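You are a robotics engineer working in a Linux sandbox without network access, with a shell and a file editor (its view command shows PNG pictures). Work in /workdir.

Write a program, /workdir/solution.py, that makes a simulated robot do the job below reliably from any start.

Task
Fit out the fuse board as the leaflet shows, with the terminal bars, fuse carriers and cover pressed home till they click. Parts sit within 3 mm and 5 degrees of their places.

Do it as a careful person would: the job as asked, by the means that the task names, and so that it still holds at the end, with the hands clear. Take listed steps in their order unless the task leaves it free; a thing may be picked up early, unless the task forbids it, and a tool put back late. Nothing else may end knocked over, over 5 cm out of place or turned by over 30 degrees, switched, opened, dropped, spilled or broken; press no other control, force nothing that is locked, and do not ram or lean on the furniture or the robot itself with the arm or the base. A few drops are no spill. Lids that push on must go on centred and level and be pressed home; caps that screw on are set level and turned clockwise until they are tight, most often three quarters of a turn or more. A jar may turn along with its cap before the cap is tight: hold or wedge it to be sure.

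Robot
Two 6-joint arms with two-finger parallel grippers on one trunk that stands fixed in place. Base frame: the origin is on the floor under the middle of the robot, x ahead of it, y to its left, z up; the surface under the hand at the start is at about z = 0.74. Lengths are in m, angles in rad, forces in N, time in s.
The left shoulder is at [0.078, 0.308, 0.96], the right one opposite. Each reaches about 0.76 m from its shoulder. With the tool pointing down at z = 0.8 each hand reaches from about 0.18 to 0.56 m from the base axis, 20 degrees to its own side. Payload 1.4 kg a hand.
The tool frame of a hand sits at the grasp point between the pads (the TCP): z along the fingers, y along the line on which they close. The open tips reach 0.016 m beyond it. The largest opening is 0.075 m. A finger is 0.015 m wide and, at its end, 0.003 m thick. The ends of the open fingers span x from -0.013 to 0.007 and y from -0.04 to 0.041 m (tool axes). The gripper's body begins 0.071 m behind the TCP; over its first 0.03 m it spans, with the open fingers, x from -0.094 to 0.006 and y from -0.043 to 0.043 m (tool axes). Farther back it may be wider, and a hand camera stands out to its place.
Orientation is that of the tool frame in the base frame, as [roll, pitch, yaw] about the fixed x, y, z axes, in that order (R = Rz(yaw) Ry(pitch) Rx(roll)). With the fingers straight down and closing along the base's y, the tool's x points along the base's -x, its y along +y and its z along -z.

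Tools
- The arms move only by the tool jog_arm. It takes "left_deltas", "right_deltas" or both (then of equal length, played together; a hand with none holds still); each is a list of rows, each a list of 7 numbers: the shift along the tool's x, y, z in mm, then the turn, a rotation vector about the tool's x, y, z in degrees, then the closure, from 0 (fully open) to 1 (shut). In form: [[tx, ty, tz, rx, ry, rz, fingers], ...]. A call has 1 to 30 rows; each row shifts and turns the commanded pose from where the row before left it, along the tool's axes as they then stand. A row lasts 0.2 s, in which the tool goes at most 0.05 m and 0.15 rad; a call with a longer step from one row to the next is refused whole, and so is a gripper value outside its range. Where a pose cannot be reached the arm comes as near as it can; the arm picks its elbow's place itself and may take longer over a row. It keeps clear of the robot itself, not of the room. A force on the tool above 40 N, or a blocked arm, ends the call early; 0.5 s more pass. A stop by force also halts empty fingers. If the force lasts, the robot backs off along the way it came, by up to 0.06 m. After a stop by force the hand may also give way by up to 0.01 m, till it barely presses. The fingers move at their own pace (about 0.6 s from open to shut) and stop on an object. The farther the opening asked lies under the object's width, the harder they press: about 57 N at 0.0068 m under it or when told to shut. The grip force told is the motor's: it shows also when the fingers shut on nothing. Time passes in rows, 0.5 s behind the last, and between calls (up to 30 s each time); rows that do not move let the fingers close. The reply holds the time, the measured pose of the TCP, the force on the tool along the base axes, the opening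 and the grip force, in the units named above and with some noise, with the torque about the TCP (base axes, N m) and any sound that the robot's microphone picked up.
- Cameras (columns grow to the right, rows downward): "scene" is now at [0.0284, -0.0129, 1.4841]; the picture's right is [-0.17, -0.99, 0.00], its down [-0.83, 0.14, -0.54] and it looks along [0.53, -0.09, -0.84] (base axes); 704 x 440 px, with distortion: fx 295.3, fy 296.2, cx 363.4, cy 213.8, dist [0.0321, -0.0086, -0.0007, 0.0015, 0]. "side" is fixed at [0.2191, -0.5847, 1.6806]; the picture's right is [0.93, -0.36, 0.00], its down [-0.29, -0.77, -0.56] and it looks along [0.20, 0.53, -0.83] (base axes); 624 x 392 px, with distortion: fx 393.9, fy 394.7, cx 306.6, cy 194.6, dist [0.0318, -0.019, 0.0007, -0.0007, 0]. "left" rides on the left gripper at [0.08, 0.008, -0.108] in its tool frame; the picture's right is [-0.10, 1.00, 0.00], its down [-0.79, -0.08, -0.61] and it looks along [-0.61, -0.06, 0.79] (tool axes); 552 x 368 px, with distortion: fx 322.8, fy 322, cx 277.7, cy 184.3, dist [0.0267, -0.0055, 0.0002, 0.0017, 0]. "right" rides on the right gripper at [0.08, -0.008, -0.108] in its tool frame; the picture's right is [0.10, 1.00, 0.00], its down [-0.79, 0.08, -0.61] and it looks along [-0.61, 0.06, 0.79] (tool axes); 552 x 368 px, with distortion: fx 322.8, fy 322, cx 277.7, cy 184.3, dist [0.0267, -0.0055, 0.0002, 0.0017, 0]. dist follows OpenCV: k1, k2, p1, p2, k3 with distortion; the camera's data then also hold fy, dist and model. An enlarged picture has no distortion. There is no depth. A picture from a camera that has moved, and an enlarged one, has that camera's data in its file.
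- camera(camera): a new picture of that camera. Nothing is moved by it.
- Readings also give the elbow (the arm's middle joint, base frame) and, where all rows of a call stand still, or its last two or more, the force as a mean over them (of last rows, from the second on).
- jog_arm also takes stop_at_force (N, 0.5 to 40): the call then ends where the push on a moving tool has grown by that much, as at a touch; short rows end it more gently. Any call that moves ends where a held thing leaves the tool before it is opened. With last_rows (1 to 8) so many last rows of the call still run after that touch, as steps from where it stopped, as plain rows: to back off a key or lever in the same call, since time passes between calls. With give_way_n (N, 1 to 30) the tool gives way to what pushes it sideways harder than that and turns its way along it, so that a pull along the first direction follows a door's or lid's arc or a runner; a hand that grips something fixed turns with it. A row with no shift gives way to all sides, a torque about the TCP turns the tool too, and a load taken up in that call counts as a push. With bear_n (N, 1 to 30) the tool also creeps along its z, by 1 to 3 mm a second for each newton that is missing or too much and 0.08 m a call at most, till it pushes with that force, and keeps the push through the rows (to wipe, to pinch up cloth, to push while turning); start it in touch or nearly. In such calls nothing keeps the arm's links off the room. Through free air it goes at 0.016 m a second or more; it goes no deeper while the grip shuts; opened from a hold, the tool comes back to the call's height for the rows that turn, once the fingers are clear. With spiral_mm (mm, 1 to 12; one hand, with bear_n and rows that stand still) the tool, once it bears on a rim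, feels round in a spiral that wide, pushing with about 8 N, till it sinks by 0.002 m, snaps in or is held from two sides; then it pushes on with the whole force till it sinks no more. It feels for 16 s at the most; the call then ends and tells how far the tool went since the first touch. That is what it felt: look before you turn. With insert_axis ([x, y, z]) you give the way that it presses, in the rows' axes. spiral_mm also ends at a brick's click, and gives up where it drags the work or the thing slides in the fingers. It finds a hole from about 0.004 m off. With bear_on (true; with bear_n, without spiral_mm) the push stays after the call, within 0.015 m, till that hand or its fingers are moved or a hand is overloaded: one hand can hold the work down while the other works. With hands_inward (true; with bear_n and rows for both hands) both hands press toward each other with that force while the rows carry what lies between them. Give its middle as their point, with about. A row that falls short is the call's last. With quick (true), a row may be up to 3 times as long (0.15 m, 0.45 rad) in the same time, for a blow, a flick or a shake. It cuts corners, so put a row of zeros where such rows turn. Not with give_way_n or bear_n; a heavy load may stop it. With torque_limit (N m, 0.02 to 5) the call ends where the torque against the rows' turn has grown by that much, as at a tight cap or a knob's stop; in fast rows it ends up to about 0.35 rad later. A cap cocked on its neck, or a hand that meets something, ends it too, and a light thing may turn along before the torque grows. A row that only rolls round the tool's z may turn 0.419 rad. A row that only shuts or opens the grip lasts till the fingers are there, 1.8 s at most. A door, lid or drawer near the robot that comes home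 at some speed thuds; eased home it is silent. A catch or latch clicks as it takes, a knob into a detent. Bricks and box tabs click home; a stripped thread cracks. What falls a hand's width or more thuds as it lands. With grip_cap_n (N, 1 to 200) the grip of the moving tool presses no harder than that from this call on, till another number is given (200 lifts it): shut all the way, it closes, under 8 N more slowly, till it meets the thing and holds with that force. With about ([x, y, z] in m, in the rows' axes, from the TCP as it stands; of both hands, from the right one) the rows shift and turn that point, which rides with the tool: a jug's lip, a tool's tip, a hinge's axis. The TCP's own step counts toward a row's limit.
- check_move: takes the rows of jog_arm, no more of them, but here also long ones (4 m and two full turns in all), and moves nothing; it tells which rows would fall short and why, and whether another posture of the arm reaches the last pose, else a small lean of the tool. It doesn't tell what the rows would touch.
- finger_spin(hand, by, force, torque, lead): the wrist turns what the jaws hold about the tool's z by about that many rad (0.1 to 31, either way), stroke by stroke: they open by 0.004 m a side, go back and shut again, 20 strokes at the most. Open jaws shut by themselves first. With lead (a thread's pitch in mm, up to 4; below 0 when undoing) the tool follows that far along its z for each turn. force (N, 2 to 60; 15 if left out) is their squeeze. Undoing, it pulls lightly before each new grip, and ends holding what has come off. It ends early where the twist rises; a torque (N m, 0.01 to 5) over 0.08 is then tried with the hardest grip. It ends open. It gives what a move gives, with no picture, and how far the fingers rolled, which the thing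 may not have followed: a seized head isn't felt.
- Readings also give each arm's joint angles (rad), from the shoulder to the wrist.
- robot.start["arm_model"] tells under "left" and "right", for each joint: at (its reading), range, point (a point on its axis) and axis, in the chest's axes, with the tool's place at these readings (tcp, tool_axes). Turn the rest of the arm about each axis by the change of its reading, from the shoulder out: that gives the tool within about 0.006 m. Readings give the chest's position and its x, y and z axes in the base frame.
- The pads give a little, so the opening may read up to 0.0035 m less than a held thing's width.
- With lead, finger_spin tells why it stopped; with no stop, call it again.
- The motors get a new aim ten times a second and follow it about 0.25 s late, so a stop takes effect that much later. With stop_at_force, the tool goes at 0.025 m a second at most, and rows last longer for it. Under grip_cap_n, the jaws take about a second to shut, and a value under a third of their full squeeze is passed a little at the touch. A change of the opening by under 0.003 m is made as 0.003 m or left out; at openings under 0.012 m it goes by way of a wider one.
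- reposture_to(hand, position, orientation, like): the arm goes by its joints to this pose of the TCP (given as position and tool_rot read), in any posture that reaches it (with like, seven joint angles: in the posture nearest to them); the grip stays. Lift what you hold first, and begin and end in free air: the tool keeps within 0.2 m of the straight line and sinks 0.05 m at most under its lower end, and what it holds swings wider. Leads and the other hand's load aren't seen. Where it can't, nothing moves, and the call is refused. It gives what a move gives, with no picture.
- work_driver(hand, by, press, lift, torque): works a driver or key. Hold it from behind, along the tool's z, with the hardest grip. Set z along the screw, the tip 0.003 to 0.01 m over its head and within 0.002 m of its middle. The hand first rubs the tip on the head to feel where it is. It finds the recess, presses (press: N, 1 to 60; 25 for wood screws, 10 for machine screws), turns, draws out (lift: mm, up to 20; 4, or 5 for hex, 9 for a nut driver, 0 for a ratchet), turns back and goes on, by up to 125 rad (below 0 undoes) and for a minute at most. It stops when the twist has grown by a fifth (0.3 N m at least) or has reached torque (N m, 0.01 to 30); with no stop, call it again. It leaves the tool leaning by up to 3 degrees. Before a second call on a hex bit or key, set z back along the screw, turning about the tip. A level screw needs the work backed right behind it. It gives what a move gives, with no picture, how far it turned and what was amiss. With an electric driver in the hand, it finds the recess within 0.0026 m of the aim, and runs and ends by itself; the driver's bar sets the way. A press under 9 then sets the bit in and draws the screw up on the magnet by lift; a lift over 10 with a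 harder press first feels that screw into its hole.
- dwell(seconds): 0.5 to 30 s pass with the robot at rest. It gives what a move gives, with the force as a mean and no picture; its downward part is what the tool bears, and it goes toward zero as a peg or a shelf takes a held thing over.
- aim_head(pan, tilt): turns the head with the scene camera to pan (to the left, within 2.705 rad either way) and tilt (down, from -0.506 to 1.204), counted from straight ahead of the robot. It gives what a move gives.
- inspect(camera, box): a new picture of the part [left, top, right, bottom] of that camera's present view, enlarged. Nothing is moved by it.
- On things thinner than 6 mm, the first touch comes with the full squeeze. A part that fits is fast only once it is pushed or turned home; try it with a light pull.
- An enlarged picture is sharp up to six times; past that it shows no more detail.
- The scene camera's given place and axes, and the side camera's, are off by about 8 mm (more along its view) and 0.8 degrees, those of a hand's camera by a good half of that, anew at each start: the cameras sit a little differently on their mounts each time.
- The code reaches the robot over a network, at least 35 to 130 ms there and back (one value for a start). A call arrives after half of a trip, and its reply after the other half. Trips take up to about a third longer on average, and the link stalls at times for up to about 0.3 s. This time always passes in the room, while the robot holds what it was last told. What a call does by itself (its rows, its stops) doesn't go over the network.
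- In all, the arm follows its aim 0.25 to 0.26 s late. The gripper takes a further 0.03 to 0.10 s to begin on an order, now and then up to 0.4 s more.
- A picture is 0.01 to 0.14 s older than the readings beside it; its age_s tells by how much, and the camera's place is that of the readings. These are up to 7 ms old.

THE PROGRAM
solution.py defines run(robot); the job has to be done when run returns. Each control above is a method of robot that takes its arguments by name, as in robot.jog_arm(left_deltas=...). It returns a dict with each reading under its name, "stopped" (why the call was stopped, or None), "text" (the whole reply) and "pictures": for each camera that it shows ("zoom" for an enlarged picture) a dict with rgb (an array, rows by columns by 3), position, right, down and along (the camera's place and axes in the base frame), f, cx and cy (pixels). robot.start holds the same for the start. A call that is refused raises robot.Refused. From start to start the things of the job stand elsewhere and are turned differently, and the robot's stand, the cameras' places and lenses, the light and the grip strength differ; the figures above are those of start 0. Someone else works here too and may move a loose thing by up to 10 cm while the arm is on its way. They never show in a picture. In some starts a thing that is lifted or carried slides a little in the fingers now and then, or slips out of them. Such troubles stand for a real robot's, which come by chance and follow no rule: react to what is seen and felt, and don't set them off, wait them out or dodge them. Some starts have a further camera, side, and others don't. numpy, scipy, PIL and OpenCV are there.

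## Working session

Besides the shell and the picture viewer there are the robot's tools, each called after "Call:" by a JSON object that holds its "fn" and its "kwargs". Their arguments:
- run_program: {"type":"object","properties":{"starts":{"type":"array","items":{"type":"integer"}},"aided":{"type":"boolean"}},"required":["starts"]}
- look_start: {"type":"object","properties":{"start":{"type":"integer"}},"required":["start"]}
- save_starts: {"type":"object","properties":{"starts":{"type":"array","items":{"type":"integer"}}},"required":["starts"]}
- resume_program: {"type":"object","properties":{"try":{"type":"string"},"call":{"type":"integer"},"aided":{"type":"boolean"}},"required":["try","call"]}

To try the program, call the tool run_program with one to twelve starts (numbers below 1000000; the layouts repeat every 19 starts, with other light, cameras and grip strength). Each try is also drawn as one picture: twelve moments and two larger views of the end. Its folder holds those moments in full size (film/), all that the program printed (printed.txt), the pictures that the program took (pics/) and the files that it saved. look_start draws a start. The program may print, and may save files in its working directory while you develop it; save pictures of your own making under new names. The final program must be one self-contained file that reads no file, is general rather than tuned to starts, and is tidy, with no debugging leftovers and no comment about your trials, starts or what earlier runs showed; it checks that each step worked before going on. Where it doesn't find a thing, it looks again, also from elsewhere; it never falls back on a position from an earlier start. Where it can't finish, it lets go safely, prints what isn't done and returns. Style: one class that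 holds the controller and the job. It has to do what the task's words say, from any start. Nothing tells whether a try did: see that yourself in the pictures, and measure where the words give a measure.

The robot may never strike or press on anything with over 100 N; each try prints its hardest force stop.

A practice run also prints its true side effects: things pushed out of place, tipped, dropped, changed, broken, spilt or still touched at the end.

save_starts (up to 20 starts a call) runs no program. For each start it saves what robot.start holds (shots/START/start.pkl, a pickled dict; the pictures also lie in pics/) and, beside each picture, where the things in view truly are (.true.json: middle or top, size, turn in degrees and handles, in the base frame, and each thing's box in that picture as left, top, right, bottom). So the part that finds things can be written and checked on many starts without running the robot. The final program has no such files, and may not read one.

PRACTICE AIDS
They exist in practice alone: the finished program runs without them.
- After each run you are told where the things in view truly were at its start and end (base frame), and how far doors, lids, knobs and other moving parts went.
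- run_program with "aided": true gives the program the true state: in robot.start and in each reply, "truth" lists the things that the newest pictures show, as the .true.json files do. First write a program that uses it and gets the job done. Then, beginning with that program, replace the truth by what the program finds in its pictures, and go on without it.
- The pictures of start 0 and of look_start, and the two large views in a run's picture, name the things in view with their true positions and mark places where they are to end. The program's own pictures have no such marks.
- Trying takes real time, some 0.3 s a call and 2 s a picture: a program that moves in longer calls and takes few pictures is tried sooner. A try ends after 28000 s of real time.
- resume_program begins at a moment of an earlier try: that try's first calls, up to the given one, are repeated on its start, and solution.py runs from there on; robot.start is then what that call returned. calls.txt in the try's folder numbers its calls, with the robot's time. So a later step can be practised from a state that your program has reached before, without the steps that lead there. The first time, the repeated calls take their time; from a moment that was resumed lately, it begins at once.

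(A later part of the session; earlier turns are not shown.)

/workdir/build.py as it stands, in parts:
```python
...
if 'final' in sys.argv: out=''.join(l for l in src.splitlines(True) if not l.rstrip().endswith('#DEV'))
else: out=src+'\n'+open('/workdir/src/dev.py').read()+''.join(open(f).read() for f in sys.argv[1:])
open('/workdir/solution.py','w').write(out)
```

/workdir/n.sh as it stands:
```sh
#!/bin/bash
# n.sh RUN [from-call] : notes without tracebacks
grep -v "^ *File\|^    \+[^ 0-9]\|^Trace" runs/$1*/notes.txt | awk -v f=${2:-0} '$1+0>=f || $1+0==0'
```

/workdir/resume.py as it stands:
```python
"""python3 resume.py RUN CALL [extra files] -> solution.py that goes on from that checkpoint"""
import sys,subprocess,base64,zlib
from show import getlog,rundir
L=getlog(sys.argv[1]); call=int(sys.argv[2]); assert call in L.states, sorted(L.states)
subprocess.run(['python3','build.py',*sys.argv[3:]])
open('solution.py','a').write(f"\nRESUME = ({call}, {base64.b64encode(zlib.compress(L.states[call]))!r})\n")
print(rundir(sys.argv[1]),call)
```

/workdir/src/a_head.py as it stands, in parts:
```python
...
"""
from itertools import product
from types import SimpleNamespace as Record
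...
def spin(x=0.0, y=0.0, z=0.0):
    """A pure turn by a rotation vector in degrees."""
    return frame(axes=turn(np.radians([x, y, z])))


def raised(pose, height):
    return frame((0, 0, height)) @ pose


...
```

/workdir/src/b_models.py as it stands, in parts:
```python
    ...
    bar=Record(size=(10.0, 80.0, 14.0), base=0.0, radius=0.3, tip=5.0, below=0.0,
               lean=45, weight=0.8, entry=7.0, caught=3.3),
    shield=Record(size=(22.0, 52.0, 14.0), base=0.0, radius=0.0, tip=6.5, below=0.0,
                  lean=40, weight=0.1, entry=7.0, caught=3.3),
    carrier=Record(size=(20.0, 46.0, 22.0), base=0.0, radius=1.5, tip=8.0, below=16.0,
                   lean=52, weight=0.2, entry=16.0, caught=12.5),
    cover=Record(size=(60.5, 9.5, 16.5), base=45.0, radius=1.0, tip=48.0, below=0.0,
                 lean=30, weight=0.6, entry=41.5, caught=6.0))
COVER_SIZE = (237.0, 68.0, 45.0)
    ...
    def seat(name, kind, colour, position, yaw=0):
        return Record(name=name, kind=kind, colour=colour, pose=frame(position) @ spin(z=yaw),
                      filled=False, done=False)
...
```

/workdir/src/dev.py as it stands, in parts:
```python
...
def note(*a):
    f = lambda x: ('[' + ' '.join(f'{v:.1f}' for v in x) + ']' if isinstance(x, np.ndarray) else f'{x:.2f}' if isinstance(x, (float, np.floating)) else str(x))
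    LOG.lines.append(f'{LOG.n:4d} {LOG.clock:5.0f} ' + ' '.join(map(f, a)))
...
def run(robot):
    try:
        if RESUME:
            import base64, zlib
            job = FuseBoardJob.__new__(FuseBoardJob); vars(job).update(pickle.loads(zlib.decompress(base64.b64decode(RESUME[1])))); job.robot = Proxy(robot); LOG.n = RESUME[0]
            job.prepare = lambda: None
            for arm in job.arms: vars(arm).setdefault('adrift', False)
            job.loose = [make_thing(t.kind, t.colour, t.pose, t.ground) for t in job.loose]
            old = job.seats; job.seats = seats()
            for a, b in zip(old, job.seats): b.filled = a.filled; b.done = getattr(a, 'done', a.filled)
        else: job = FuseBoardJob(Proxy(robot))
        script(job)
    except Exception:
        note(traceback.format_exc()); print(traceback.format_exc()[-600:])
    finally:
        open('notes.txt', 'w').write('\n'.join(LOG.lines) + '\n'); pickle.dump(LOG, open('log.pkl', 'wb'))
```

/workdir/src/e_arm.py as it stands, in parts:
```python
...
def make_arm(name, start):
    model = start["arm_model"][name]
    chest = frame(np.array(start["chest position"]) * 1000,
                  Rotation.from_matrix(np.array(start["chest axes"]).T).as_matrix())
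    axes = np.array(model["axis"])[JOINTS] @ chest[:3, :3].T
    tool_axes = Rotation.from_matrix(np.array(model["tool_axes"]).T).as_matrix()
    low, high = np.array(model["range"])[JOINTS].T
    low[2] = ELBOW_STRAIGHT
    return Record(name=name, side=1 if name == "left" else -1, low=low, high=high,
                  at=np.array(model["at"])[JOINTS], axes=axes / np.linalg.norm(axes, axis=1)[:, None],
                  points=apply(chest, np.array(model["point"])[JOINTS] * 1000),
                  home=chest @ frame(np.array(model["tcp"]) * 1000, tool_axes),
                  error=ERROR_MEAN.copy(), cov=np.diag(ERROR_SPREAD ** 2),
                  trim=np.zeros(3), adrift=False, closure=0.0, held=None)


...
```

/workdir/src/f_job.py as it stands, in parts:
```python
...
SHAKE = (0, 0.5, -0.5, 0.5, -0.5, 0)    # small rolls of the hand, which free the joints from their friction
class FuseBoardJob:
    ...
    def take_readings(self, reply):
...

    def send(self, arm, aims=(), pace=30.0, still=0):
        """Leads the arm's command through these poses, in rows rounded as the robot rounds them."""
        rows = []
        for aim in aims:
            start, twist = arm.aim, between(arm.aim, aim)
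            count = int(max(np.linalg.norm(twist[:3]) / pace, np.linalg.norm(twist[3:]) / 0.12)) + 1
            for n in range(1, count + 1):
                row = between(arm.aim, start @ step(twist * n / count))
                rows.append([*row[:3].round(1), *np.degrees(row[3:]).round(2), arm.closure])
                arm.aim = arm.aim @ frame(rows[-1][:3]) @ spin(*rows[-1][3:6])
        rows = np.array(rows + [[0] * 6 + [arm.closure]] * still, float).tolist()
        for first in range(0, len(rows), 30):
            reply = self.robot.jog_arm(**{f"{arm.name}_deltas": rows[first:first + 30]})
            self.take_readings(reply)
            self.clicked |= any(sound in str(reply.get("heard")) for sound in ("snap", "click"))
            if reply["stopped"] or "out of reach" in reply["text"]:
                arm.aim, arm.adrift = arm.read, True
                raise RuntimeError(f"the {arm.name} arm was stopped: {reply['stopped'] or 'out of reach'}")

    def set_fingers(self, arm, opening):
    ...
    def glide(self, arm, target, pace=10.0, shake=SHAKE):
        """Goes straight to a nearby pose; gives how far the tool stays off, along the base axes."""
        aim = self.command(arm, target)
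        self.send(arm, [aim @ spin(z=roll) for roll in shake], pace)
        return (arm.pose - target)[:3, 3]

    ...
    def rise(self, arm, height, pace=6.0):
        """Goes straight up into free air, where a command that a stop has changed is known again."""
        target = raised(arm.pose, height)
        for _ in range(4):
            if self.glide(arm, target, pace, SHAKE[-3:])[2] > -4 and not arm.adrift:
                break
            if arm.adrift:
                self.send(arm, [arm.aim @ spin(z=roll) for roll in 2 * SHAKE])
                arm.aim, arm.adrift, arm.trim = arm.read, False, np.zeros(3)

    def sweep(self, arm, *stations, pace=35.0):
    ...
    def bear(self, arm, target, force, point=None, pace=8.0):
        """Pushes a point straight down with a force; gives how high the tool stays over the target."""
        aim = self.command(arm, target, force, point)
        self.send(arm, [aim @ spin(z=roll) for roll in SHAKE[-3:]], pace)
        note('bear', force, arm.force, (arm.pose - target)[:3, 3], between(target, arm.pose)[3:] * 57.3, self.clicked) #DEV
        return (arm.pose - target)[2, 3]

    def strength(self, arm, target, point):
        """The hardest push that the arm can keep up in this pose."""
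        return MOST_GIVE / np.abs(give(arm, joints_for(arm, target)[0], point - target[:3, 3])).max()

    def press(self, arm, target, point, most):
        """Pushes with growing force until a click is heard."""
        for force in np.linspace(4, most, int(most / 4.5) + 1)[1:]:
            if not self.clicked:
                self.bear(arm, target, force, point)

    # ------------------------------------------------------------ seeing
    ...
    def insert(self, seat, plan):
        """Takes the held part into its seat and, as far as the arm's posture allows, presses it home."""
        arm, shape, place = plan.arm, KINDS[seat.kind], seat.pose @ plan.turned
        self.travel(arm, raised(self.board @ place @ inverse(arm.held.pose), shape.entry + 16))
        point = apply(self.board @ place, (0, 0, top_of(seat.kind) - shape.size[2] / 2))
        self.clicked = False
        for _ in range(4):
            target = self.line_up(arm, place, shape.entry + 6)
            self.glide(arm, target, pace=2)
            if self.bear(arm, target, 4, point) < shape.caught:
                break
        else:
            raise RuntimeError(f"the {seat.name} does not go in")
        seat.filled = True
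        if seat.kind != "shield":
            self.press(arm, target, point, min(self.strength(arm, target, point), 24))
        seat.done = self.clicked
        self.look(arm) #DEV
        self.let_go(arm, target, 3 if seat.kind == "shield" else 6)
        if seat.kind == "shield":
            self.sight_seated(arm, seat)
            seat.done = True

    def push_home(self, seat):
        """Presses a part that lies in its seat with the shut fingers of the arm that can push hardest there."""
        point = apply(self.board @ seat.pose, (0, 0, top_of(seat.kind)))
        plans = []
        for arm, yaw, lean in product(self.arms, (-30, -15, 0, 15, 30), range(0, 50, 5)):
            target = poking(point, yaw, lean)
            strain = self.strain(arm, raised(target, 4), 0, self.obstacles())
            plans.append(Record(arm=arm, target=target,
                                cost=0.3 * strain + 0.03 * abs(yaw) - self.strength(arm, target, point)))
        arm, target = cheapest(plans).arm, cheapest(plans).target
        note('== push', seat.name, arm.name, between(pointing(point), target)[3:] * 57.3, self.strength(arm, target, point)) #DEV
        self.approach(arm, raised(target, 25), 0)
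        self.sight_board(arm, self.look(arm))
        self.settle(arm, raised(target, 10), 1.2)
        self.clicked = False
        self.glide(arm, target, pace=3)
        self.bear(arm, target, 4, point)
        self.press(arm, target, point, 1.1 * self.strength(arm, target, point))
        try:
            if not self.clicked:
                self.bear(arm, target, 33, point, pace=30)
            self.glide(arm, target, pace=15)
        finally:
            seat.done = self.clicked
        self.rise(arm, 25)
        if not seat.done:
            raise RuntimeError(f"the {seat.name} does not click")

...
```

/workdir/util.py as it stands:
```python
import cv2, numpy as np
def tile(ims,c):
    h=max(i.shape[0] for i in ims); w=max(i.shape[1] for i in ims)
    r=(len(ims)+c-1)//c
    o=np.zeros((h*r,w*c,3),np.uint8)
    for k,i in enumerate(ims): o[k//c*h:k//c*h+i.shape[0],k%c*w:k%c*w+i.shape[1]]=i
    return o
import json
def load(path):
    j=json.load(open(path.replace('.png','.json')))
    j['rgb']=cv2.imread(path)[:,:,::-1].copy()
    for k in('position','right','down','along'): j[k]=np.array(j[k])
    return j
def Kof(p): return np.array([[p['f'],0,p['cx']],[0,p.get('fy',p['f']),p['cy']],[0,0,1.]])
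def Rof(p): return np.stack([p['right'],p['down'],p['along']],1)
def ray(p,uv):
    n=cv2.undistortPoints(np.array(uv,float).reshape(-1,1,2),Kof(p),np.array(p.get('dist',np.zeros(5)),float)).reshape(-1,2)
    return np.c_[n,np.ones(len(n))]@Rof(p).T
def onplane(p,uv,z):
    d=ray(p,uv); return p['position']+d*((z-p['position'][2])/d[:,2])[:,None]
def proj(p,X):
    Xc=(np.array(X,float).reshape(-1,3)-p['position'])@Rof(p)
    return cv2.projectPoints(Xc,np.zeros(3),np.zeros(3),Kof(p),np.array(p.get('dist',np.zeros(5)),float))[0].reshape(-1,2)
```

```bash
cd /workdir && cat src/c_vision.py src/d_find.py
```

```text
# ---------------------------------------------------------------- pictures and model fitting

EDGES = np.array([(a, b, c, i, j) for a, b, c in ((0, 1, 2), (1, 2, 0), (2, 0, 1))
                  for i in (0, 1) for j in (0, 1)])


def make_view(picture):
    """An enlarged picture with its camera's told pose and a mask of the pixels that may be used."""
    rgb = picture["rgb"]
    axes = Rotation.from_matrix(np.stack([picture[key] for key in ("right", "down", "along")], 1))
    return Record(rgb=cv2.GaussianBlur(rgb.astype(np.float32), (0, 0), 0.7), size=np.array(rgb.shape[1::-1]),
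                  f=picture["f"], centre=np.array([picture["cx"], picture["cy"]]),
                  told=frame(np.array(picture["position"]) * 1000, axes.as_matrix()),
                  free=np.ones(rgb.shape[:2], np.uint8))


def project(view, points):
    return view.f * points[..., :2] / np.maximum(points[..., 2:], 1.0) + view.centre


def rays(view, pixels):
    flat = (np.asarray(pixels, float) - view.centre) / view.f
    return np.concatenate([flat, np.ones_like(flat[..., :1])], -1)


def on_plane(view, camera, pixels, height):
    """Where the pixels' rays meet the level plane at this height."""
    along = rays(view, pixels) @ camera[:3, :3].T
    return camera[:3, 3] + along * (height - camera[2, 3]) / np.minimum(along[..., 2:], -1e-3)


def sample(image, pixels):
    pixels = pixels.astype(np.float32)
    return cv2.remap(image, pixels[..., 0], pixels[..., 1], cv2.INTER_LINEAR, borderMode=cv2.BORDER_REPLICATE)


def tinted(colours):
    """Colours with their brightness played down, since shade changes it more than the hue."""
    colours = np.asarray(colours, np.float32)
    return colours - 0.6 * colours.mean(-1, keepdims=True)


def usable(view, pixels):
    whole = np.round(pixels).astype(int)
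    inside = np.clip(whole, 2, view.size - 3)
    return (whole == inside).all(-1) & (view.free[inside[..., 1], inside[..., 0]] > 0)


def hide(view, points, margin):
    """Bars the outline of these points (camera frame), grown by some pixels, from use."""
    hull = cv2.convexHull(np.round(project(view, points)).astype(np.int32))
    cv2.fillConvexPoly(view.free, hull, 0)
    cv2.polylines(view.free, [hull], True, 0, 2 * int(margin) + 1)


def hide_hand(view, tool, opening):
    margin = 1.5 + view.f / 110
    for piece, side in product(FINGER, (-1, 1)):
        hide(view, apply(tool, (piece + (0, opening / 2, 0)) * (1, side, 1)), margin)
    hide(view, apply(tool, list(product([9], (-90, 90), (-63, -120)))), margin)


def cast(scene, directions):
    """What each ray meets among (model, pose) pairs: depth, colour, face axis, model and box number."""
    count = len(directions)
    hit = Record(depth=np.full(count, np.inf), colour=np.tile(np.array(RGB["table"], float), (count, 1)),
                 face=np.full(count, 2), model=np.full(count, -1), box=np.full(count, -1))
    for number, (model, pose) in enumerate(scene):
        along = directions @ pose[:3, :3]
        along = np.where(np.abs(along) < 1e-9, 1e-9, along)[:, None]
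        low, high = ((model.span[:, :, end] - inverse(pose)[:3, 3]) / along for end in (0, 1))
        near = np.minimum(low, high)
        depth = near.max(2)
        depth = np.where((depth <= np.maximum(low, high).min(2)) & (depth > 0), depth, np.inf)
        ray = np.flatnonzero(depth.min(1) < hit.depth)
        box = depth[ray].argmin(1)
        hit.depth[ray], hit.colour[ray] = depth[ray, box], model.colour[box]
        hit.face[ray], hit.model[ray], hit.box[ray] = near[ray, box].argmax(1), number, box
    hit.shaded = hit.colour * np.where(hit.face == 2, 1.0, 0.8)[:, None]
    return hit


def edge_axes(view, pose, points, directions):
    """The pixels of points on a model's edges, with the edges' tangents and normals there."""
    pixels = project(view, apply(pose, points))
    tangent = project(view, apply(pose, points + 0.1 * directions)) - pixels
    tangent /= np.linalg.norm(tangent, axis=1)[:, None] + 1e-12
    return pixels, tangent, tangent[:, ::-1] * (-1, 1)


def outline(view, model, pose, others, creases):
    """Points on the model's edges that should show, with the change of colour expected across them."""
    eye = inverse(pose)[:3, 3]
    marks = [np.empty((0, 3))]
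    for box, (edge, (a, b, c, i, j)) in product(np.flatnonzero(model.weight > 0), enumerate(EDGES)):
        span, radius = model.span[box], model.radius[box]
        facing = int((eye[b] - span[b, i]) * (2 * i - 1) > 0) + int((eye[c] - span[c, j]) * (2 * j - 1) > 0)
        if facing == 0 or (facing == 2 and (radius > 0.6 or not creases)):
            continue
        line = np.empty((40, 3))
        line[:, a], line[:, b], line[:, c] = np.linspace(*span[a] + (radius, -radius), 40), span[b, i], span[c, j]
        seen = apply(pose, line)
        pixels = project(view, seen)
        near = (seen[:, 2] > 10) & (np.abs(pixels - view.size / 2) < 0.6 * view.size).all(1)
        run = np.r_[0, np.cumsum(np.linalg.norm(np.diff(pixels, axis=0), axis=1) * (near[1:] & near[:-1]))]
        at = np.interp(np.arange(2.5, run[-1] - 2, 4.0), run, line[:, a])
        marks.append(np.c_[np.full(len(at), box), np.full(len(at), edge), at])
    box, edge, at = np.concatenate(marks).T
    box, n = box.astype(int), np.arange(len(at))
    a, b, c, i, j = EDGES[edge.astype(int)].T
    points, along, inward = np.zeros((3, len(at), 3))
    points[n, a], points[n, b], points[n, c] = at, model.span[box, b, i], model.span[box, c, j]
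    along[n, a], inward[n, b], inward[n, c] = 1, 1 - 2 * i, 1 - 2 * j
    pixels, _, normal = edge_axes(view, pose, points, along)
    far_left, left, right, far_right = (cast([(model, pose), *others], rays(view, pixels + side * normal))
                                        for side in (-2.0, -0.3, 0.3, 2.0))
    crease = (far_left.colour == far_right.colour).all(1)
    keep = (usable(view, pixels)
            & (((left.model == 0) & (left.box == box)) | ((right.model == 0) & (right.box == box)))
            & (np.minimum(left.depth, right.depth) > apply(pose, points)[:, 2] * (1 - 4 / view.f) - 0.3)
            & (left.colour == far_left.colour).all(1) & (right.colour == far_right.colour).all(1)
            & (~crease | ((far_left.face != far_right.face) & creases)))
    outward = np.cross(along, points - eye)
    outward *= (-np.sign((outward * inward).sum(1)) / np.linalg.norm(outward, axis=1))[:, None]
    points += model.radius[box][:, None] * (inward + outward)
    return Record(points=points[keep], along=along[keep], change=(far_right.shaded - far_left.shaded)[keep],
                  crease=crease[keep], weight=model.weight[box][keep])


def find_edges(view, pose, marks, reach):
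    """The picture's edge nearest to each mark, within some pixels: its place, normal and strength."""
    pixels, tangent, normal = edge_axes(view, pose, marks.points, marks.along)
    offsets = np.arange(-reach - 2, reach + 2.1, 0.5)
    across = pixels[:, None] + offsets[None, :, None] * normal[:, None]
    profile = sum(sample(view.rgb, across + k * tangent[:, None]) for k in (-1.2, 0, 1.2)) / 3
    change, offsets = profile[:, 4:] - profile[:, :-4], offsets[2:-2]
    expected = marks.change / (np.linalg.norm(marks.change, axis=1)[:, None] + 1e-6)
    size = np.linalg.norm(change, axis=2)
    response = np.where(marks.crease[:, None], size, (change * expected[:, None]).sum(2))
    response *= usable(view, across[:, 2:-2])
    before, here, after = response[:, :-2], response[:, 1:-1], response[:, 2:]
    peak = (here >= before) & (here > after) & (before != 0) & (after != 0)
    score = (peak * np.maximum(here, 0) ** 1.5 / (size[:, 1:-1] + 1e-6)
             * np.exp(-0.5 * (offsets[1:-1] / (0.8 * reach + 1)) ** 2))
    best = np.arange(len(score)), score.argmax(1)
    bend = np.minimum(before[best] - 2 * here[best] + after[best], -1e-6)
    offset = offsets[1:-1][best[1]] + 0.5 * np.clip(0.5 * (before[best] - after[best]) / bend, -1, 1)
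    return pixels + offset[:, None] * normal, normal, np.clip((here[best] - 5) / 25, 0, 1) * (score[best] > 0)


def fit_edges(view, model, pose, prior, cov, others=(), reaches=(6, 4, 3, 2)):
    """Refines a pose (camera frame); gives it with its covariance and the share of edges that agree."""
    information = np.linalg.inv(cov)
    for reach in reaches:
        marks = outline(view, model, pose, others, reach <= 3)
        if (~marks.crease).sum() < 8:
            return Record(pose=pose, cov=cov, quality=0.0)
        found, normal, strength = find_edges(view, pose, marks, reach)
        for round_ in range(5):
            seen = apply(pose, marks.points)
            miss = ((found - project(view, seen)) * normal).sum(1)
            slope = np.c_[normal, -(normal * seen[:, :2]).sum(1) / seen[:, 2]] * view.f / seen[:, 2:] @ pose[:3, :3]
            slope = np.c_[slope, np.cross(marks.points, slope)]
            scale = max(0.5, reach * (0.6 - 0.09 * round_))
            weight = strength * marks.weight / (2 * scale * (1 + (miss / scale) ** 2)) ** 2
            total = (slope.T * weight) @ slope + information
            pose = pose @ step(np.linalg.solve(total, slope.T @ (weight * miss) - information @ between(prior, pose)))
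    agree = (np.abs(miss) < 1.2) & (strength > 0.1)
    return Record(pose=pose, cov=np.linalg.inv(total), quality=agree[~marks.crease].mean())


def colour_marks(view, model, pose, others, rng):
    """Points on and beside the model, most of them near its edges, with their expected colours."""
    ends = corners(model)[np.tile(model.weight > 0, 8)]
    seen = apply(pose, ends)
    pixels, pad = project(view, seen), 12 * view.f / max(np.median(seen[:, 2]), 60)
    low, high = np.maximum(pixels.min(0) - pad, -0.15 * view.size), np.minimum(pixels.max(0) + pad, 1.15 * view.size)
    if (high - low < 8).any():
        return None
    cell = np.sqrt(np.prod(high - low) / 9000)
    grid = np.stack(np.meshgrid(*(np.arange(a, b, cell) for a, b in zip(low, high))), -1)
    directions = rays(view, grid.reshape(-1, 2))
    hit = cast([(model, pose), *others], directions)
    points = np.where((hit.model >= 0)[:, None], apply(inverse(pose), directions * np.minimum(hit.depth, 1e4)[:, None]),
                      on_plane(view, inverse(pose), grid.reshape(-1, 2), ends[:, 2].min()))
    beside = np.linalg.norm((points - np.clip(points, ends.min(0), ends.max(0)))[:, :2], axis=1) < 12
    image = hit.shaded.reshape(*grid.shape[:2], 3)
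    contrast = np.linalg.norm(image - cv2.GaussianBlur(image, (0, 0), 3), axis=2).ravel()
    chance = (np.minimum(contrast, 30) + 4) * beside
    if np.count_nonzero(chance) < 30:
        return None
    chosen = rng.choice(len(points), min(500, np.count_nonzero(chance)), replace=False, p=chance / chance.sum())
    return points[chosen], hit.shaded[chosen]


def search_pose(view, model, prior, cov, others=(), tries=1200):
    """Cross-entropy search around a prior pose, scored by how expected and seen colours correlate."""
    rng = np.random.default_rng(0)
    mean, scatter = np.zeros(6), cov
    for round_ in range(5):
        if round_ in (0, 2):
            marks = colour_marks(view, model, prior @ step(mean), others, rng)
            if marks is None:
                return prior, 0.0
        twists = rng.multivariate_normal(mean, scatter, tries * (1 if round_ else 2), method="eigh")
        twists[0] = mean
        axes = prior[:3, :3] @ Rotation.from_rotvec(twists[:, 3:]).as_matrix()
        pixels = project(view, marks[0] @ axes.transpose(0, 2, 1) + apply(prior, twists[:, :3])[:, None])
        blurred = cv2.GaussianBlur(tinted(view.rgb), (0, 0), np.clip(0.12 * np.median(pixels.std(0)), 1, 6))
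        used = usable(view, pixels)[..., None].astype(np.float32)
        count = used.sum(1, keepdims=True) + 1e-3
        seen, wanted = sample(blurred, pixels), tinted(marks[1])[None]
        seen, wanted = (used * (colours - (used * colours).sum(1, keepdims=True) / count) for colours in (seen, wanted))
        match = (seen * wanted).sum((1, 2)) / np.sqrt((seen ** 2).sum((1, 2)) * (wanted ** 2).sum((1, 2)) + 1e-3)
        match *= np.minimum(1, count.ravel() / (0.7 * np.median(count) + 10))
        score = match - 0.004 * ((twists @ np.linalg.inv(cov)) * twists).sum(1)
        best = np.argsort(-score)[:30]
        mean = np.average(twists[best], 0, np.exp((score[best] - score[best[0]]) / 0.03))
        scatter = 1.3 * np.cov(twists[best].T) + 0.002 * cov
    return prior @ step(mean), match[best[0]]


def locate(view, model, prior, cov, others=(), tries=1200):
    """A model's pose in the camera's frame: a coarse search by colour, then a fit to the edges."""
    pose, match = search_pose(view, model, prior, cov, others, tries)
    fit = fit_edges(view, model, pose, prior, 2 * cov, others)
    fit.match = match
    return fit


def find_apex(view, pixel):
    """The topmost point of the dark fingertip that is expected near this pixel, or None."""
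    zoom = 4 * view.f / 323
    reach = int(6.5 * zoom)
    patch = cv2.getRectSubPix(view.rgb, (2 * reach + 1,) * 2, tuple(map(float, pixel)))
    grey = cv2.resize(patch, None, fx=4, fy=4, interpolation=cv2.INTER_CUBIC).max(2)
    dark, light = np.percentile(grey, 3), np.median(grey[:len(grey) // 2])
    _, labels, stats, _ = cv2.connectedComponentsWithStats((grey < (dark + light) / 2).astype(np.uint8))
    rising = [n for n, (_, top, _, height, _) in enumerate(stats)
              if n and top > 0 and top + height == len(grey) and height > 4 * zoom]
    if light < dark + 45 or not rising:
        return None
    finger = max(rising, key=lambda n: stats[n, 4])
    top = stats[finger, 1]
    columns = np.nonzero(labels[top:top + int(3 * zoom)] == finger)[1]
    if np.ptp(columns) > 9 * zoom:
        return None
    return pixel - reach + np.array([columns.mean() + 0.5, top]) / 4 - 0.5


# ---------------------------------------------------------------- finding things on the table

MAP_X, MAP_Y, CELL = (240, 860), (-640, 640), 2.0


def table_map(views, camera):
    """The table as seen from straight above, pieced together from pictures of one camera."""
    x, y = np.meshgrid(np.arange(*MAP_X, CELL), np.arange(*MAP_Y, CELL))
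    points = np.dstack([x, y, np.full(x.shape, TABLE_Z + 8)])
    pixels = [project(view, apply(inverse(camera), points)) for view in views]
    source = np.argmin([np.abs(p / view.size - 0.5).max(2) for p, view in zip(pixels, views)], 0)
    image = np.choose(source[..., None], [sample(view.rgb, p) for p, view in zip(pixels, views)])
    image *= (RGB["table"] / np.median(image, (0, 1))).astype(np.float32)
    hue, saturation, value = cv2.split(cv2.cvtColor(image, cv2.COLOR_RGB2HSV))
    grounds = dict(table=(saturation < 0.17) & (value > 80) & (value < 215),
                   wood=(np.abs(hue - 35) < 10) & (saturation > 0.25) & (saturation < 0.75))
    return Record(image=tinted(image), grounds=grounds, points=points, source=source, views=views, camera=camera)


def contrasts(chart, size, ground):
    """For each heading of a rectangle: how its colour differs from this ground around it, all over the map."""
    reach = int((np.hypot(*size) / 2 + 20) / CELL)
    x, y = np.meshgrid(*[np.arange(-reach, reach + 1) * CELL] * 2)
    power = (chart.image ** 2).sum(2)
    result = {}
    for yaw in range(0, 180, 12):
        c, s = np.cos(np.radians(yaw)), np.sin(np.radians(yaw))
        outside = np.maximum(np.abs(c * x + s * y) - size[0] / 2, np.abs(c * y - s * x) - size[1] / 2)
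        body, band = (mask.astype(np.float32) / mask.sum() for mask in (outside < 0, np.abs(outside - 10) < 3))
        inner, outer = cv2.filter2D(chart.image, -1, body), cv2.filter2D(chart.image, -1, band)
        scatter = cv2.filter2D(power, -1, (body + band) / 2) - (((inner + outer) / 2) ** 2).sum(2)
        share = np.minimum(cv2.filter2D(chart.grounds[ground].astype(np.float32), -1, band) / 0.5, 1)
        result[yaw] = (inner - outer) * (share / (2 * np.sqrt(np.maximum(scatter, 0) + 9)))[..., None]
    return result


def spots(chart, contrast, colour, ground, count):
    """The places that look most like a rectangle of this colour on that ground: point, heading and view."""
    direction = tinted(RGB[colour]) - tinted(RGB[ground])
    scores = np.array([layer @ direction for layer in contrast.values()]) / np.linalg.norm(direction)
    best = scores.max(0)
    for _ in range(count):
        cell = np.unravel_index(best.argmax(), best.shape)
        if best[cell] < 0.3:
            return
        yield chart.points[cell], list(contrast)[scores[:, cell[0], cell[1]].argmax()], chart.views[chart.source[cell]]
        best[np.linalg.norm(chart.points - chart.points[cell], axis=2) < 28] = 0


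def make_thing(kind, colour, pose, ground="table"):
    """A loose part; its model also holds the rack's rail if it stands in one."""
    rail = [block(0, 0, -RACK_TOP, (64, 52, RACK_TOP - 0.5), "wood", weight=0),
            block(0, 0, -RACK_TOP, (64, 66, 8), "wood", weight=0)] if ground == "wood" else []
    return Record(kind=kind, colour=colour, pose=pose, ground=ground, model=solid(part_blocks(kind, colour) + rail))


def find_parts(chart, wanted):
    """The upright parts on the map, as many of each (kind, colour) as the list names at most."""
    eye, found = chart.camera[:3, 3], []
    for kind, shape in KINDS.items():
        ground, height = ("wood", RACK_TOP) if kind == "carrier" else ("table", 0.0)
        colours = [colour for name, colour in wanted if name == kind]
        contrast = contrasts(chart, np.maximum(shape.size[:2], 14), ground) if colours else None
        for colour in sorted(set(colours)):
            for point, yaw, view in spots(chart, contrast, colour, ground, colours.count(colour) + 3):
                middle = TABLE_Z + height + shape.base + shape.size[2] / 2
                x, y, _ = eye + (point - eye) * (middle - eye[2]) / (point[2] - eye[2])
                thing = make_thing(kind, colour, frame((x, y, TABLE_Z + height)) @ spin(z=yaw), ground)
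                fit = locate(view, thing.model, inverse(chart.camera) @ thing.pose,
                             spread((4, 4, 0.3), (0.1, 0.1, 8)), tries=300)
                thing.pose, thing.spot, thing.score = chart.camera @ fit.pose, point, fit.match + 0.5 * fit.quality
                thing.info = (round(float(fit.match), 2), round(float(fit.quality), 2)) #DEV
                if fit.match > 0.45 and fit.quality > 0.3:
                    found.append(thing)
    things, missing = [], list(wanted)
    for thing in sorted(found, key=lambda thing: -thing.score):
        if (thing.kind, thing.colour) in missing and all(np.linalg.norm(thing.spot - t.spot) > 20 for t in things):
            things.append(thing)
            missing.remove((thing.kind, thing.colour))
    chart.found = found #DEV
    return things


def find_board(view):
    """The board's rough pose from a picture of the whole table: the dark patch of its size."""
    chart, model, fits = table_map([view], view.told), solid(board_blocks()), []
    dark = chart.image.mean(2) < 0.65 * tinted(RGB["table"]).mean()
    for patch in cv2.findContours(dark.astype(np.uint8), cv2.RETR_EXTERNAL, cv2.CHAIN_APPROX_SIMPLE)[0]:
        (column, row), sides, angle = cv2.minAreaRect(patch)
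        if np.abs(np.sort(sides) * CELL - (160, 330)).max() < 50:
            for yaw in angle + np.array([0, 180]) + 90 * (sides[0] < sides[1]):
                pose = frame((MAP_X[0] + column * CELL - 12, MAP_Y[0] + row * CELL, TABLE_Z)) @ spin(z=yaw)
                fits.append(search_pose(view, model, inverse(view.told) @ pose, spread((12, 12, 8), (1, 1, 3))))
    pose, match = max(fits, key=lambda fit: fit[1], default=(None, 0.0))
    return view.told @ pose if match > 0.5 else None
```

View /workdir/start0/pics/000_scene.png

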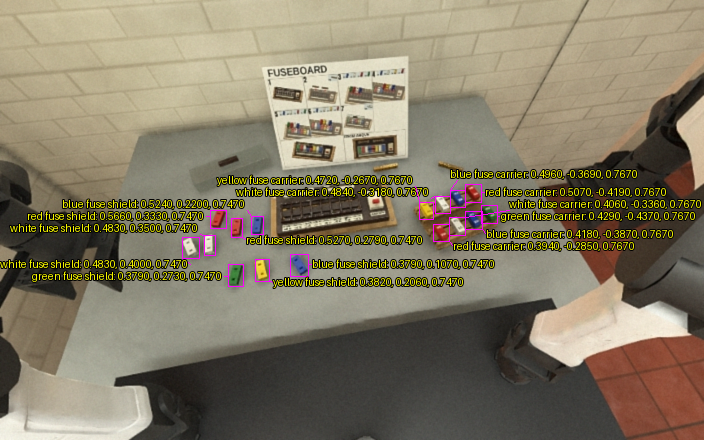

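```bash
cd /workdir && cat show.py tmp/st.py tmp/plans.py; ls tmp runs runs/023_start0; ./n.sh 023 | tail -40; cat runs/023_start0/printed.txt | tail -5
```

```text
"""python3 show.py RUN call[,call..] [cols] [crop x0,y0,x1,y1] [zoom] [nofit] -> tmp/a.png with the fits drawn"""
import sys,pickle,glob
from main import *
from util import load,tile
def rundir(r): return sorted(glob.glob(f'/workdir/runs/{r}*'))[0]
def picfile(run,call):
    d=rundir(run)
    calls=[int(l.split()[0]) for l in open(d+'/calls.txt') if l.split()[-1]=='inspect']
    files=sorted(glob.glob(d+'/pics/*_zoom.png'),key=lambda f:int(f.split('/')[-1].split('_')[0]))
    return files[calls.index(call)-len(calls)]
def getview(run,f):
    p=load(picfile(run,f['call'])); v=make_view(p); v.raw=p['rgb']; v.free=cv2.imdecode(f['free'],0); return v
def getlog(run): return pickle.load(open(rundir(run)+'/log.pkl','rb'))
def draw(im,v,model,pose,others,zoom,col):
    o=outline(v,model,pose,others,True)
    for (u,w),c in zip(project(v,apply(pose,o.points)),o.crease):
        u,w=int(round((u+.5)*zoom-.5)),int(round((w+.5)*zoom-.5))
        if 0<=u<im.shape[1] and 0<=w<im.shape[0]: im[w,u]=(255,255,0) if c else col
if __name__=='__main__':
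    run=sys.argv[1]; L=getlog(run); ims=[]; zoom=float(sys.argv[5]) if len(sys.argv)>5 else 1
    for c in map(int,sys.argv[2].split(',')):
        im=cv2.resize(cv2.imread(picfile(run,c)),None,fx=zoom,fy=zoom,interpolation=cv2.INTER_CUBIC)
        im=(255*(im/255.)**.7).astype(np.uint8)
        for f in L.fits:
            if f['call']==c and 'nofit' not in sys.argv: draw(im,getview(run,f),f['model'],f['fit'].pose,f['others'],zoom,(255,0,255) if len(f['model'].span)>10 else (0,255,0))
        if len(sys.argv)>4 and ',' in sys.argv[4]:
            x0,y0,x1,y1=[int(int(x)*zoom) for x in sys.argv[4].split(',')]; im=im[y0:y1,x0:x1].copy()
        cv2.putText(im,str(c),(3,14),0,.5,(255,255,255)); ims.append(im)
    cv2.imwrite('/workdir/tmp/a.png',tile(ims,int(sys.argv[3]) if len(sys.argv)>3 else 3))
import sys; sys.path.insert(0,'/workdir')
from show import *
np.set_printoptions(precision=1,suppress=True,linewidth=200)
def state(run,cp):
    j=FuseBoardJob.__new__(FuseBoardJob); vars(j).update(pickle.loads(getlog(run).states[cp]))
    j.loose=[make_thing(t.kind,t.colour,t.pose,t.ground) for t in j.loose]
    old=j.seats; j.seats=seats()
    for a,b in zip(old,j.seats): b.filled=a.filled; b.done=getattr(a,'done',a.filled)
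    return j
import sys; sys.path.insert(0,'/workdir')
import main; from main import *
import pickle,json,time
main.note=lambda *a:None
np.set_printoptions(precision=0,suppress=True,linewidth=200)
lay=pickle.load(open('tmp/lay.pkl','rb'))
def setup(s):
    job=FuseBoardJob(Record(start=pickle.load(open(f'shots/{s}/start.pkl','rb')))); job.board=frame((540,0,740))@spin(z=-90)
    job.loose=[make_thing(k,'brass' if k=='bar' else 'brown',levelled(p,740)) for k,p in lay[s]]
    for x in json.load(open(f'shots/{s}/pics/000_scene.true.json'))['things']:
        c,_,k=x['name'].split(); job.loose.append(make_thing(k,c,frame((*np.array(x['centre'][:2])*1000,740+24*(k=='carrier')))@spin(z=x['yaw']),'wood' if k=='carrier' else 'table'))
    return job
def desc(p):
    g=p.grip; return f'{p.arm.name[0]} lean{getattr(p,"lean",0)} roll{np.degrees(np.arcsin(abs(g[2,1]))):.0f} skew{np.degrees(np.arcsin(abs(g[1,1]))):.0f} c{p.cost:.0f}'
if __name__=='__main__':
  for s in map(int,sys.argv[1:]):
    job=setup(s); o=[]
    def put_down(arm,spot): p=job.last; o.append(f'relay {p.thing.pose[:2,3]} {desc(p)} to {p.spot[:2,3]} {heading(p.spot):.0f};'); p.thing.pose=p.spot; job.loose.append(p.thing)
    def drag(p): o.append(f'DRAG {p.thing.pose[:2,3]} {desc(p)} by {p.shift[:2]};'); p.thing.pose=frame(p.shift)@p.thing.pose
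    def pick(p): job.loose=[t for t in job.loose if t is not p.thing]; job.working=p.arm; job.last=p
    def insert(seat,p): seat.filled=True; o.append(f'{p.arm.name[0]}{p.lean}/{p.cost:.0f}'+(f' r{np.degrees(np.arcsin(p.turned[2,0])):.0f}\n   ' if seat.kind=='bar' else ''))
    job.put_down,job.drag,job.pick,job.insert=put_down,drag,pick,insert
    t=time.time()
    for seat in job.seats:
        try: job.fill(seat)
        except RuntimeError as e: o.append(f'FAIL {e};')
    print(s,*o,f't={time.time()-t:.0f}',flush=True)
runs:
002_start0
003_start0
004_start0
005_start0
007_start0
007_start3
008_start3
009_start0
010_start0
011_start11
011_start14
011_start18
011_start7
012_start0
013_start0
014_start0
015_start0
016_start0
017_start0
018_start0
019_start0
020_start0
021_start0
022_start0
023_start0

runs/023_start0:
calls.txt
film
film.png
log.pkl
notes.txt
printed.txt
solution.py

tmp:
G.pkl
a.png
b.png
barfit.py
bl.py
blk.py
boards.pkl
bundle0.py
bundle1.py
bundle2.py
c13.py
c14.py
c15.py
fr.py
geo.py
jerr.py
lay.pkl
lay.py
lay2.py
meas.py
p1.txt
p2.txt
plans.py
reach.py
reg.py
s1.py
st.py
surv.py
t.py
tips.py
tr.py
trace.py
tri.py
views.pkl
 350   709 reposture [0.1 -0.1 0.1] [-0.0 -0.1 0.1] [-3.0 -2.6 -0.1]
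 351   711 shake [0.1 -0.1 0.3] [-0.0 -0.1 0.1] [2.3 1.7 -0.5]
 351   711 cmd 12 [-0.0 5.6 3.4 6.7 -3.8 0.1] 106.43
 352   714 ok [-1.8 -0.7 -4.5] [-0.3 0.5 -0.2] [0.8 1.7 12.0]
 352   714 cmd 15 [0.0 7.1 3.2 8.8 -4.1 0.1] 127.22
 353   716 TEXT stopped in row 5 (right hand): the arm was blocked; the commanded pose is now the measured one
 353   716 stopped [0.7 -0.7 -3.8] [0.1 -0.4 0.3] [1.8 2.0 1.9]
 354   716 reposture [0.9 -0.8 -3.5] [0.1 -0.4 0.3] [-0.1 -0.5 -0.5]
 354   716 cmd 18 [0.0 8.3 4.2 11.1 -5.9 0.0] 154.64
 355   720 TEXT stopped in row 14 (right hand): the arm was blocked; the commanded pose is now the measured one
 355   720 stopped [0.6 -0.6 -4.2] [-0.1 -0.2 0.4] [3.6 4.0 0.7]
 356   721 reposture [1.1 -1.0 -4.1] [0.0 -0.2 0.4] [-2.8 -4.1 0.3]
 356   721 cmd 21 [0.1 9.7 5.1 12.6 -6.6 -0.1] 179.25
 357   725 TEXT stopped in row 15 (right hand): the arm was blocked; the commanded pose is now the measured one
 357   725 stopped [0.4 -0.3 -4.7] [-0.1 -0.1 0.4] [-1.2 -1.2 0.5]
 358   726 reposture [0.8 -0.6 -3.8] [-0.2 -0.2 0.6] [5.7 5.6 0.9]
 358   726 cmd 24 [0.1 11.3 5.4 14.7 -7.4 -0.2] 204.14
 359   730 TEXT heard: snap / stopped in row 14 (right hand): the arm was blocked; the commanded pose is now the measured one
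 359   730 stopped [0.7 -0.2 -5.2] [-0.6 0.1 0.9] [-6.4 -9.6 0.1]
 360   730 reposture [1.6 -0.7 -4.1] [-0.4 0.1 0.9] [5.6 7.3 -0.7]
 360   730 cmd 27 [0.3 12.7 6.5 16.2 -7.8 -0.4] 228.43
 361   735 TEXT stopped in row 16 (right hand): the arm was blocked; the commanded pose is now the measured one
 361   735 stopped [0.9 -0.8 -6.2] [-0.9 0.4 1.2] [-6.0 -7.5 0.1]
 362   735 reposture [2.1 -1.3 -4.8] [-0.9 0.2 1.4] [-2.6 -2.5 0.6]
 365   742 up 40 [0.4 0.1 40.9] [-0.1 -0.0 -0.1] [-8.7 -10.5 -0.3]
```

```bash
cd /workdir && cat tmp/s1.py && python3 - <<'EOF'
import re
p='src/f_job.py'; s=open(p).read()
s=s.replace('''    def send(self, arm, aims=(), pace=30.0, still=0):
''','''    def send(self, arm, aims=(), pace=30.0, still=0, pushing=False):
''')
s=s.replace('''                arm.aim, arm.adrift = arm.read, True
                raise RuntimeError(f"the {arm.name} arm was stopped: {reply['stopped'] or 'out of reach'}")
''','''                self.hold_still(arm, reply)
                if pushing and "blocked" in str(reply["stopped"]):
                    return
                raise RuntimeError(f"the {arm.name} arm was stopped: {reply['stopped'] or 'out of reach'}")

    def hold_still(self, arm, reply):
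        """A stop changes the command by an unknown amount; this sets it to the pose of the reply."""
        arm.aim = arm.read
        with suppress(self.robot.Refused):
            self.take_readings(self.robot.reposture_to(
                hand=arm.name, position=reply[f"{arm.name}_position"], orientation=reply[f"{arm.name}_tool_rot"],
                like=reply[f"{arm.name}_joint angles"]))
''')
s=s.replace('''        """Goes straight up into free air, where a command that a stop has changed is known again."""
        target = raised(arm.pose, height)
        for _ in range(4):
            if self.glide(arm, target, pace, SHAKE[-3:])[2] > -4 and not arm.adrift:
                break
            if arm.adrift:
                self.send(arm, [arm.aim @ spin(z=roll) for roll in 2 * SHAKE])
                arm.aim, arm.adrift, arm.trim = arm.read, False, np.zeros(3)
''','''        target = raised(arm.pose, height)
        for _ in range(3):
            if self.glide(arm, target, pace, SHAKE[-3:])[2] > -4:
                break
''')
s=s.replace('''        self.send(arm, [aim @ spin(z=roll) for roll in SHAKE[-3:]], pace)
        note('bear',''','''        self.send(arm, [aim @ spin(z=roll) for roll in SHAKE[-3:]], pace, pushing=True)
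        note('bear',''')
s=s.replace('''    def press(self, arm, target, point, most):
        """Pushes with growing force until a click is heard."""
        for force in np.linspace(4, most, int(most / 4.5) + 1)[1:]:
            if not self.clicked:
                self.bear(arm, target, force, point)
''','''    def press(self, arm, target, point, forces):
        """Pushes with growing force until a click is heard."""
        for force in forces:
            if not self.clicked:
                self.bear(arm, target, force, point, pace=12)
''')
s=s.replace('''        if seat.kind != "shield":
            self.press(arm, target, point, min(self.strength(arm, target, point), 24))
''','''        self.press(arm, target, point, shape.pushes)
''')
s=s.replace('''        self.press(arm, target, point, 1.1 * self.strength(arm, target, point))
        try:
            if not self.clicked:
                self.bear(arm, target, 33, point, pace=30)
            self.glide(arm, target, pace=15)
        finally:
            seat.done = self.clicked
''','''        self.press(arm, target, point, (12, 20, 27, 33))
        seat.done = self.clicked
        self.glide(arm, target, pace=15)
''')
open(p,'w').write(s)
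p='src/a_head.py'; s=open(p).read()
s=s.replace('from itertools import product','from contextlib import suppress\nfrom itertools import product')
open(p,'w').write(s)
p='src/e_arm.py'; s=open(p).read()
s=s.replace('adrift=False, ','')
open(p,'w').write(s)
p='src/b_models.py'; s=open(p).read()
s=s.replace('weight=0.8, entry=7.0, caught=3.3)','weight=0.8, entry=7.0, caught=3.3, pushes=(9, 14, 20))')
s=s.replace('weight=0.1, entry=7.0, caught=3.3)','weight=0.1, entry=7.0, caught=3.3, pushes=())')
s=s.replace('entry=16.0, caught=12.5)','entry=16.0, caught=12.5, pushes=(12, 19, 24, 29))')
s=s.replace('entry=41.5, caught=6.0)','entry=41.5, caught=6.0, pushes=(10, 16, 22, 28))')
open(p,'w').write(s)
p='src/dev.py'; s=open(p).read()
s=s.replace("            for arm in job.arms: vars(arm).setdefault('adrift', False)\n","")
open(p,'w').write(s)
EOF
python3 resume.py 022 349
```

```text
def script(self):
    arm = self.arms[1]; arm.closure = 1.0
    r = self.robot.start; self.take_readings(r); base = arm.read
    def show(tag): note(tag, (arm.read - base)[:3, 3], between(base, arm.read)[3:] * 57.3, arm.force)
    def rest(r):
        self.take_readings(r); arm.aim = arm.read
        r = self.robot.reposture_to(hand='right', position=r['right_position'], orientation=r['right_tool_rot'], like=r['right_joint angles'])
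        self.take_readings(r); show('reposture')
    rest(r)
    self.send(arm, [arm.aim @ spin(z=x) for x in SHAKE]); show('shake')
    target = arm.pose; point = apply(target, (2, 0, 10))
    for force, shake, still in ((12, [0], 3), (15, [0], 3), (18, [0], 3), (21, [0], 3), (24, [0], 0), (27, [0], 0)):
        try:
            aim = self.command(arm, target, force, point)
            note('cmd', force, np.degrees(solve(arm, aim, arm.joints)[0] - arm.joints), np.linalg.norm((aim - arm.read)[:3, 3]))
            self.send(arm, [aim @ spin(z=x) for x in shake], 15, still); show('ok')
        except RuntimeError as e:
            show('stopped'); rest(LOG.calls[-1][3])
    self.send(arm, [self.command(arm, target, 1, point)], 15)
    self.set_fingers(arm, 26)
    up = raised(base, 40); self.send(arm, [up @ spin(z=x) for x in 2 * SHAKE], 6); show('up 40')
/workdir/runs/022_start0 349
```

Call:
{"fn": "resume_program", "kwargs": {"try": "022_start0", "call": 349}}

```text
start 0: the program ran to its end; ended at 1335 s after 358 calls; force stops 1, the hardest at 99 N; side effects: none; picture: runs/024_start0/film.png
truly, at the start (base frame, m): green fuse shield middle [0.379, 0.273, 0.747], turned -100.0 degrees; red fuse shield middle [0.566, 0.333, 0.747], turned -104.0 degrees; white fuse shield middle [0.483, 0.4, 0.747], turned -65.0 degrees; blue fuse shield middle [0.379, 0.107, 0.747], turned -64.0 degrees; red fuse shield middle [0.527, 0.279, 0.747], turned -93.0 degrees; yellow fuse shield middle [0.382, 0.206, 0.747], turned -78.0 degrees; white fuse shield middle [0.483, 0.35, 0.747], turned -84.0 degrees; blue fuse shield middle [0.524, 0.22, 0.747], turned -96.0 degrees; green fuse carrier middle [0.429, -0.437, 0.767], turned -77.0 degrees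; red fuse carrier middle [0.394, -0.285, 0.767], turned -77.0 degrees; white fuse carrier middle [0.484, -0.318, 0.767], turned -77.0 degrees; blue fuse carrier middle [0.418, -0.387, 0.767], turned -77.0 degrees; red fuse carrier middle [0.507, -0.419, 0.767], turned -77.0 degrees; yellow fuse carrier middle [0.472, -0.267, 0.767], turned -77.0 degrees; white fuse carrier middle [0.406, -0.336, 0.767], turned -77.0 degrees; blue fuse carrier middle [0.496, -0.369, 0.767], turned -77.0 degrees
truly, at the end (base frame, m): green fuse shield middle [0.528, 0.128, 0.789], turned -90.0 degrees; red fuse shield middle [0.528, 0.016, 0.788], turned -90.0 degrees; white fuse shield middle [0.528, -0.04, 0.788], turned -90.0 degrees; blue fuse shield middle [0.528, -0.068, 0.788], turned -90.0 degrees; red fuse shield middle [0.528, 0.1, 0.788], turned -90.0 degrees; yellow fuse shield middle [0.528, -0.012, 0.788], turned -90.0 degrees; white fuse shield middle [0.528, 0.072, 0.788], turned -90.0 degrees; blue fuse shield middle [0.528, 0.044, 0.788], turned -90.0 degrees; green fuse carrier middle [0.528, 0.129, 0.797], turned -90.0 degrees; red fuse carrier middle [0.528, 0.017, 0.797], turned -90.0 degrees; white fuse carrier middle [0.528, 0.073, 0.797], turned -90.0 degrees; blue fuse carrier middle [0.528, 0.045, 0.797], turned -90.0 degrees; red fuse carrier middle [0.528, 0.101, 0.797], turned -90.0 degrees; yellow fuse carrier middle [0.528, -0.011, 0.797], turned -90.0 degrees; white fuse carrier middle [0.528, -0.04, 0.796], turned -90.0 degrees; blue fuse carrier middle [0.516, -0.104, 0.79], turned 91.0 degrees
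red carrier of way 2: the red carrier does not lie well in the hand
blue carrier of way 8: the right arm was stopped: stopped in row 4 (right hand): the force on the tool passed its limit at 99 N (the readings are from after the stop); the commanded pose is now the measured one
blue carrier of way 8: the blue carrier of way 8 does not click
blue carrier of way 8: the right arm cannot reach [520. -75. 889.]
blue carrier of way 8: the right arm cannot reach [520. -75. 889.]
blue carrier of way 8: the right arm cannot reach [520. -75. 889.]
blue carrier of way 8: the right arm cannot reach [520. -75. 889.]
Stopping: the blue carrier of way 8 could not be fitted.
Not done: blue carrier of way 8, cover.
```

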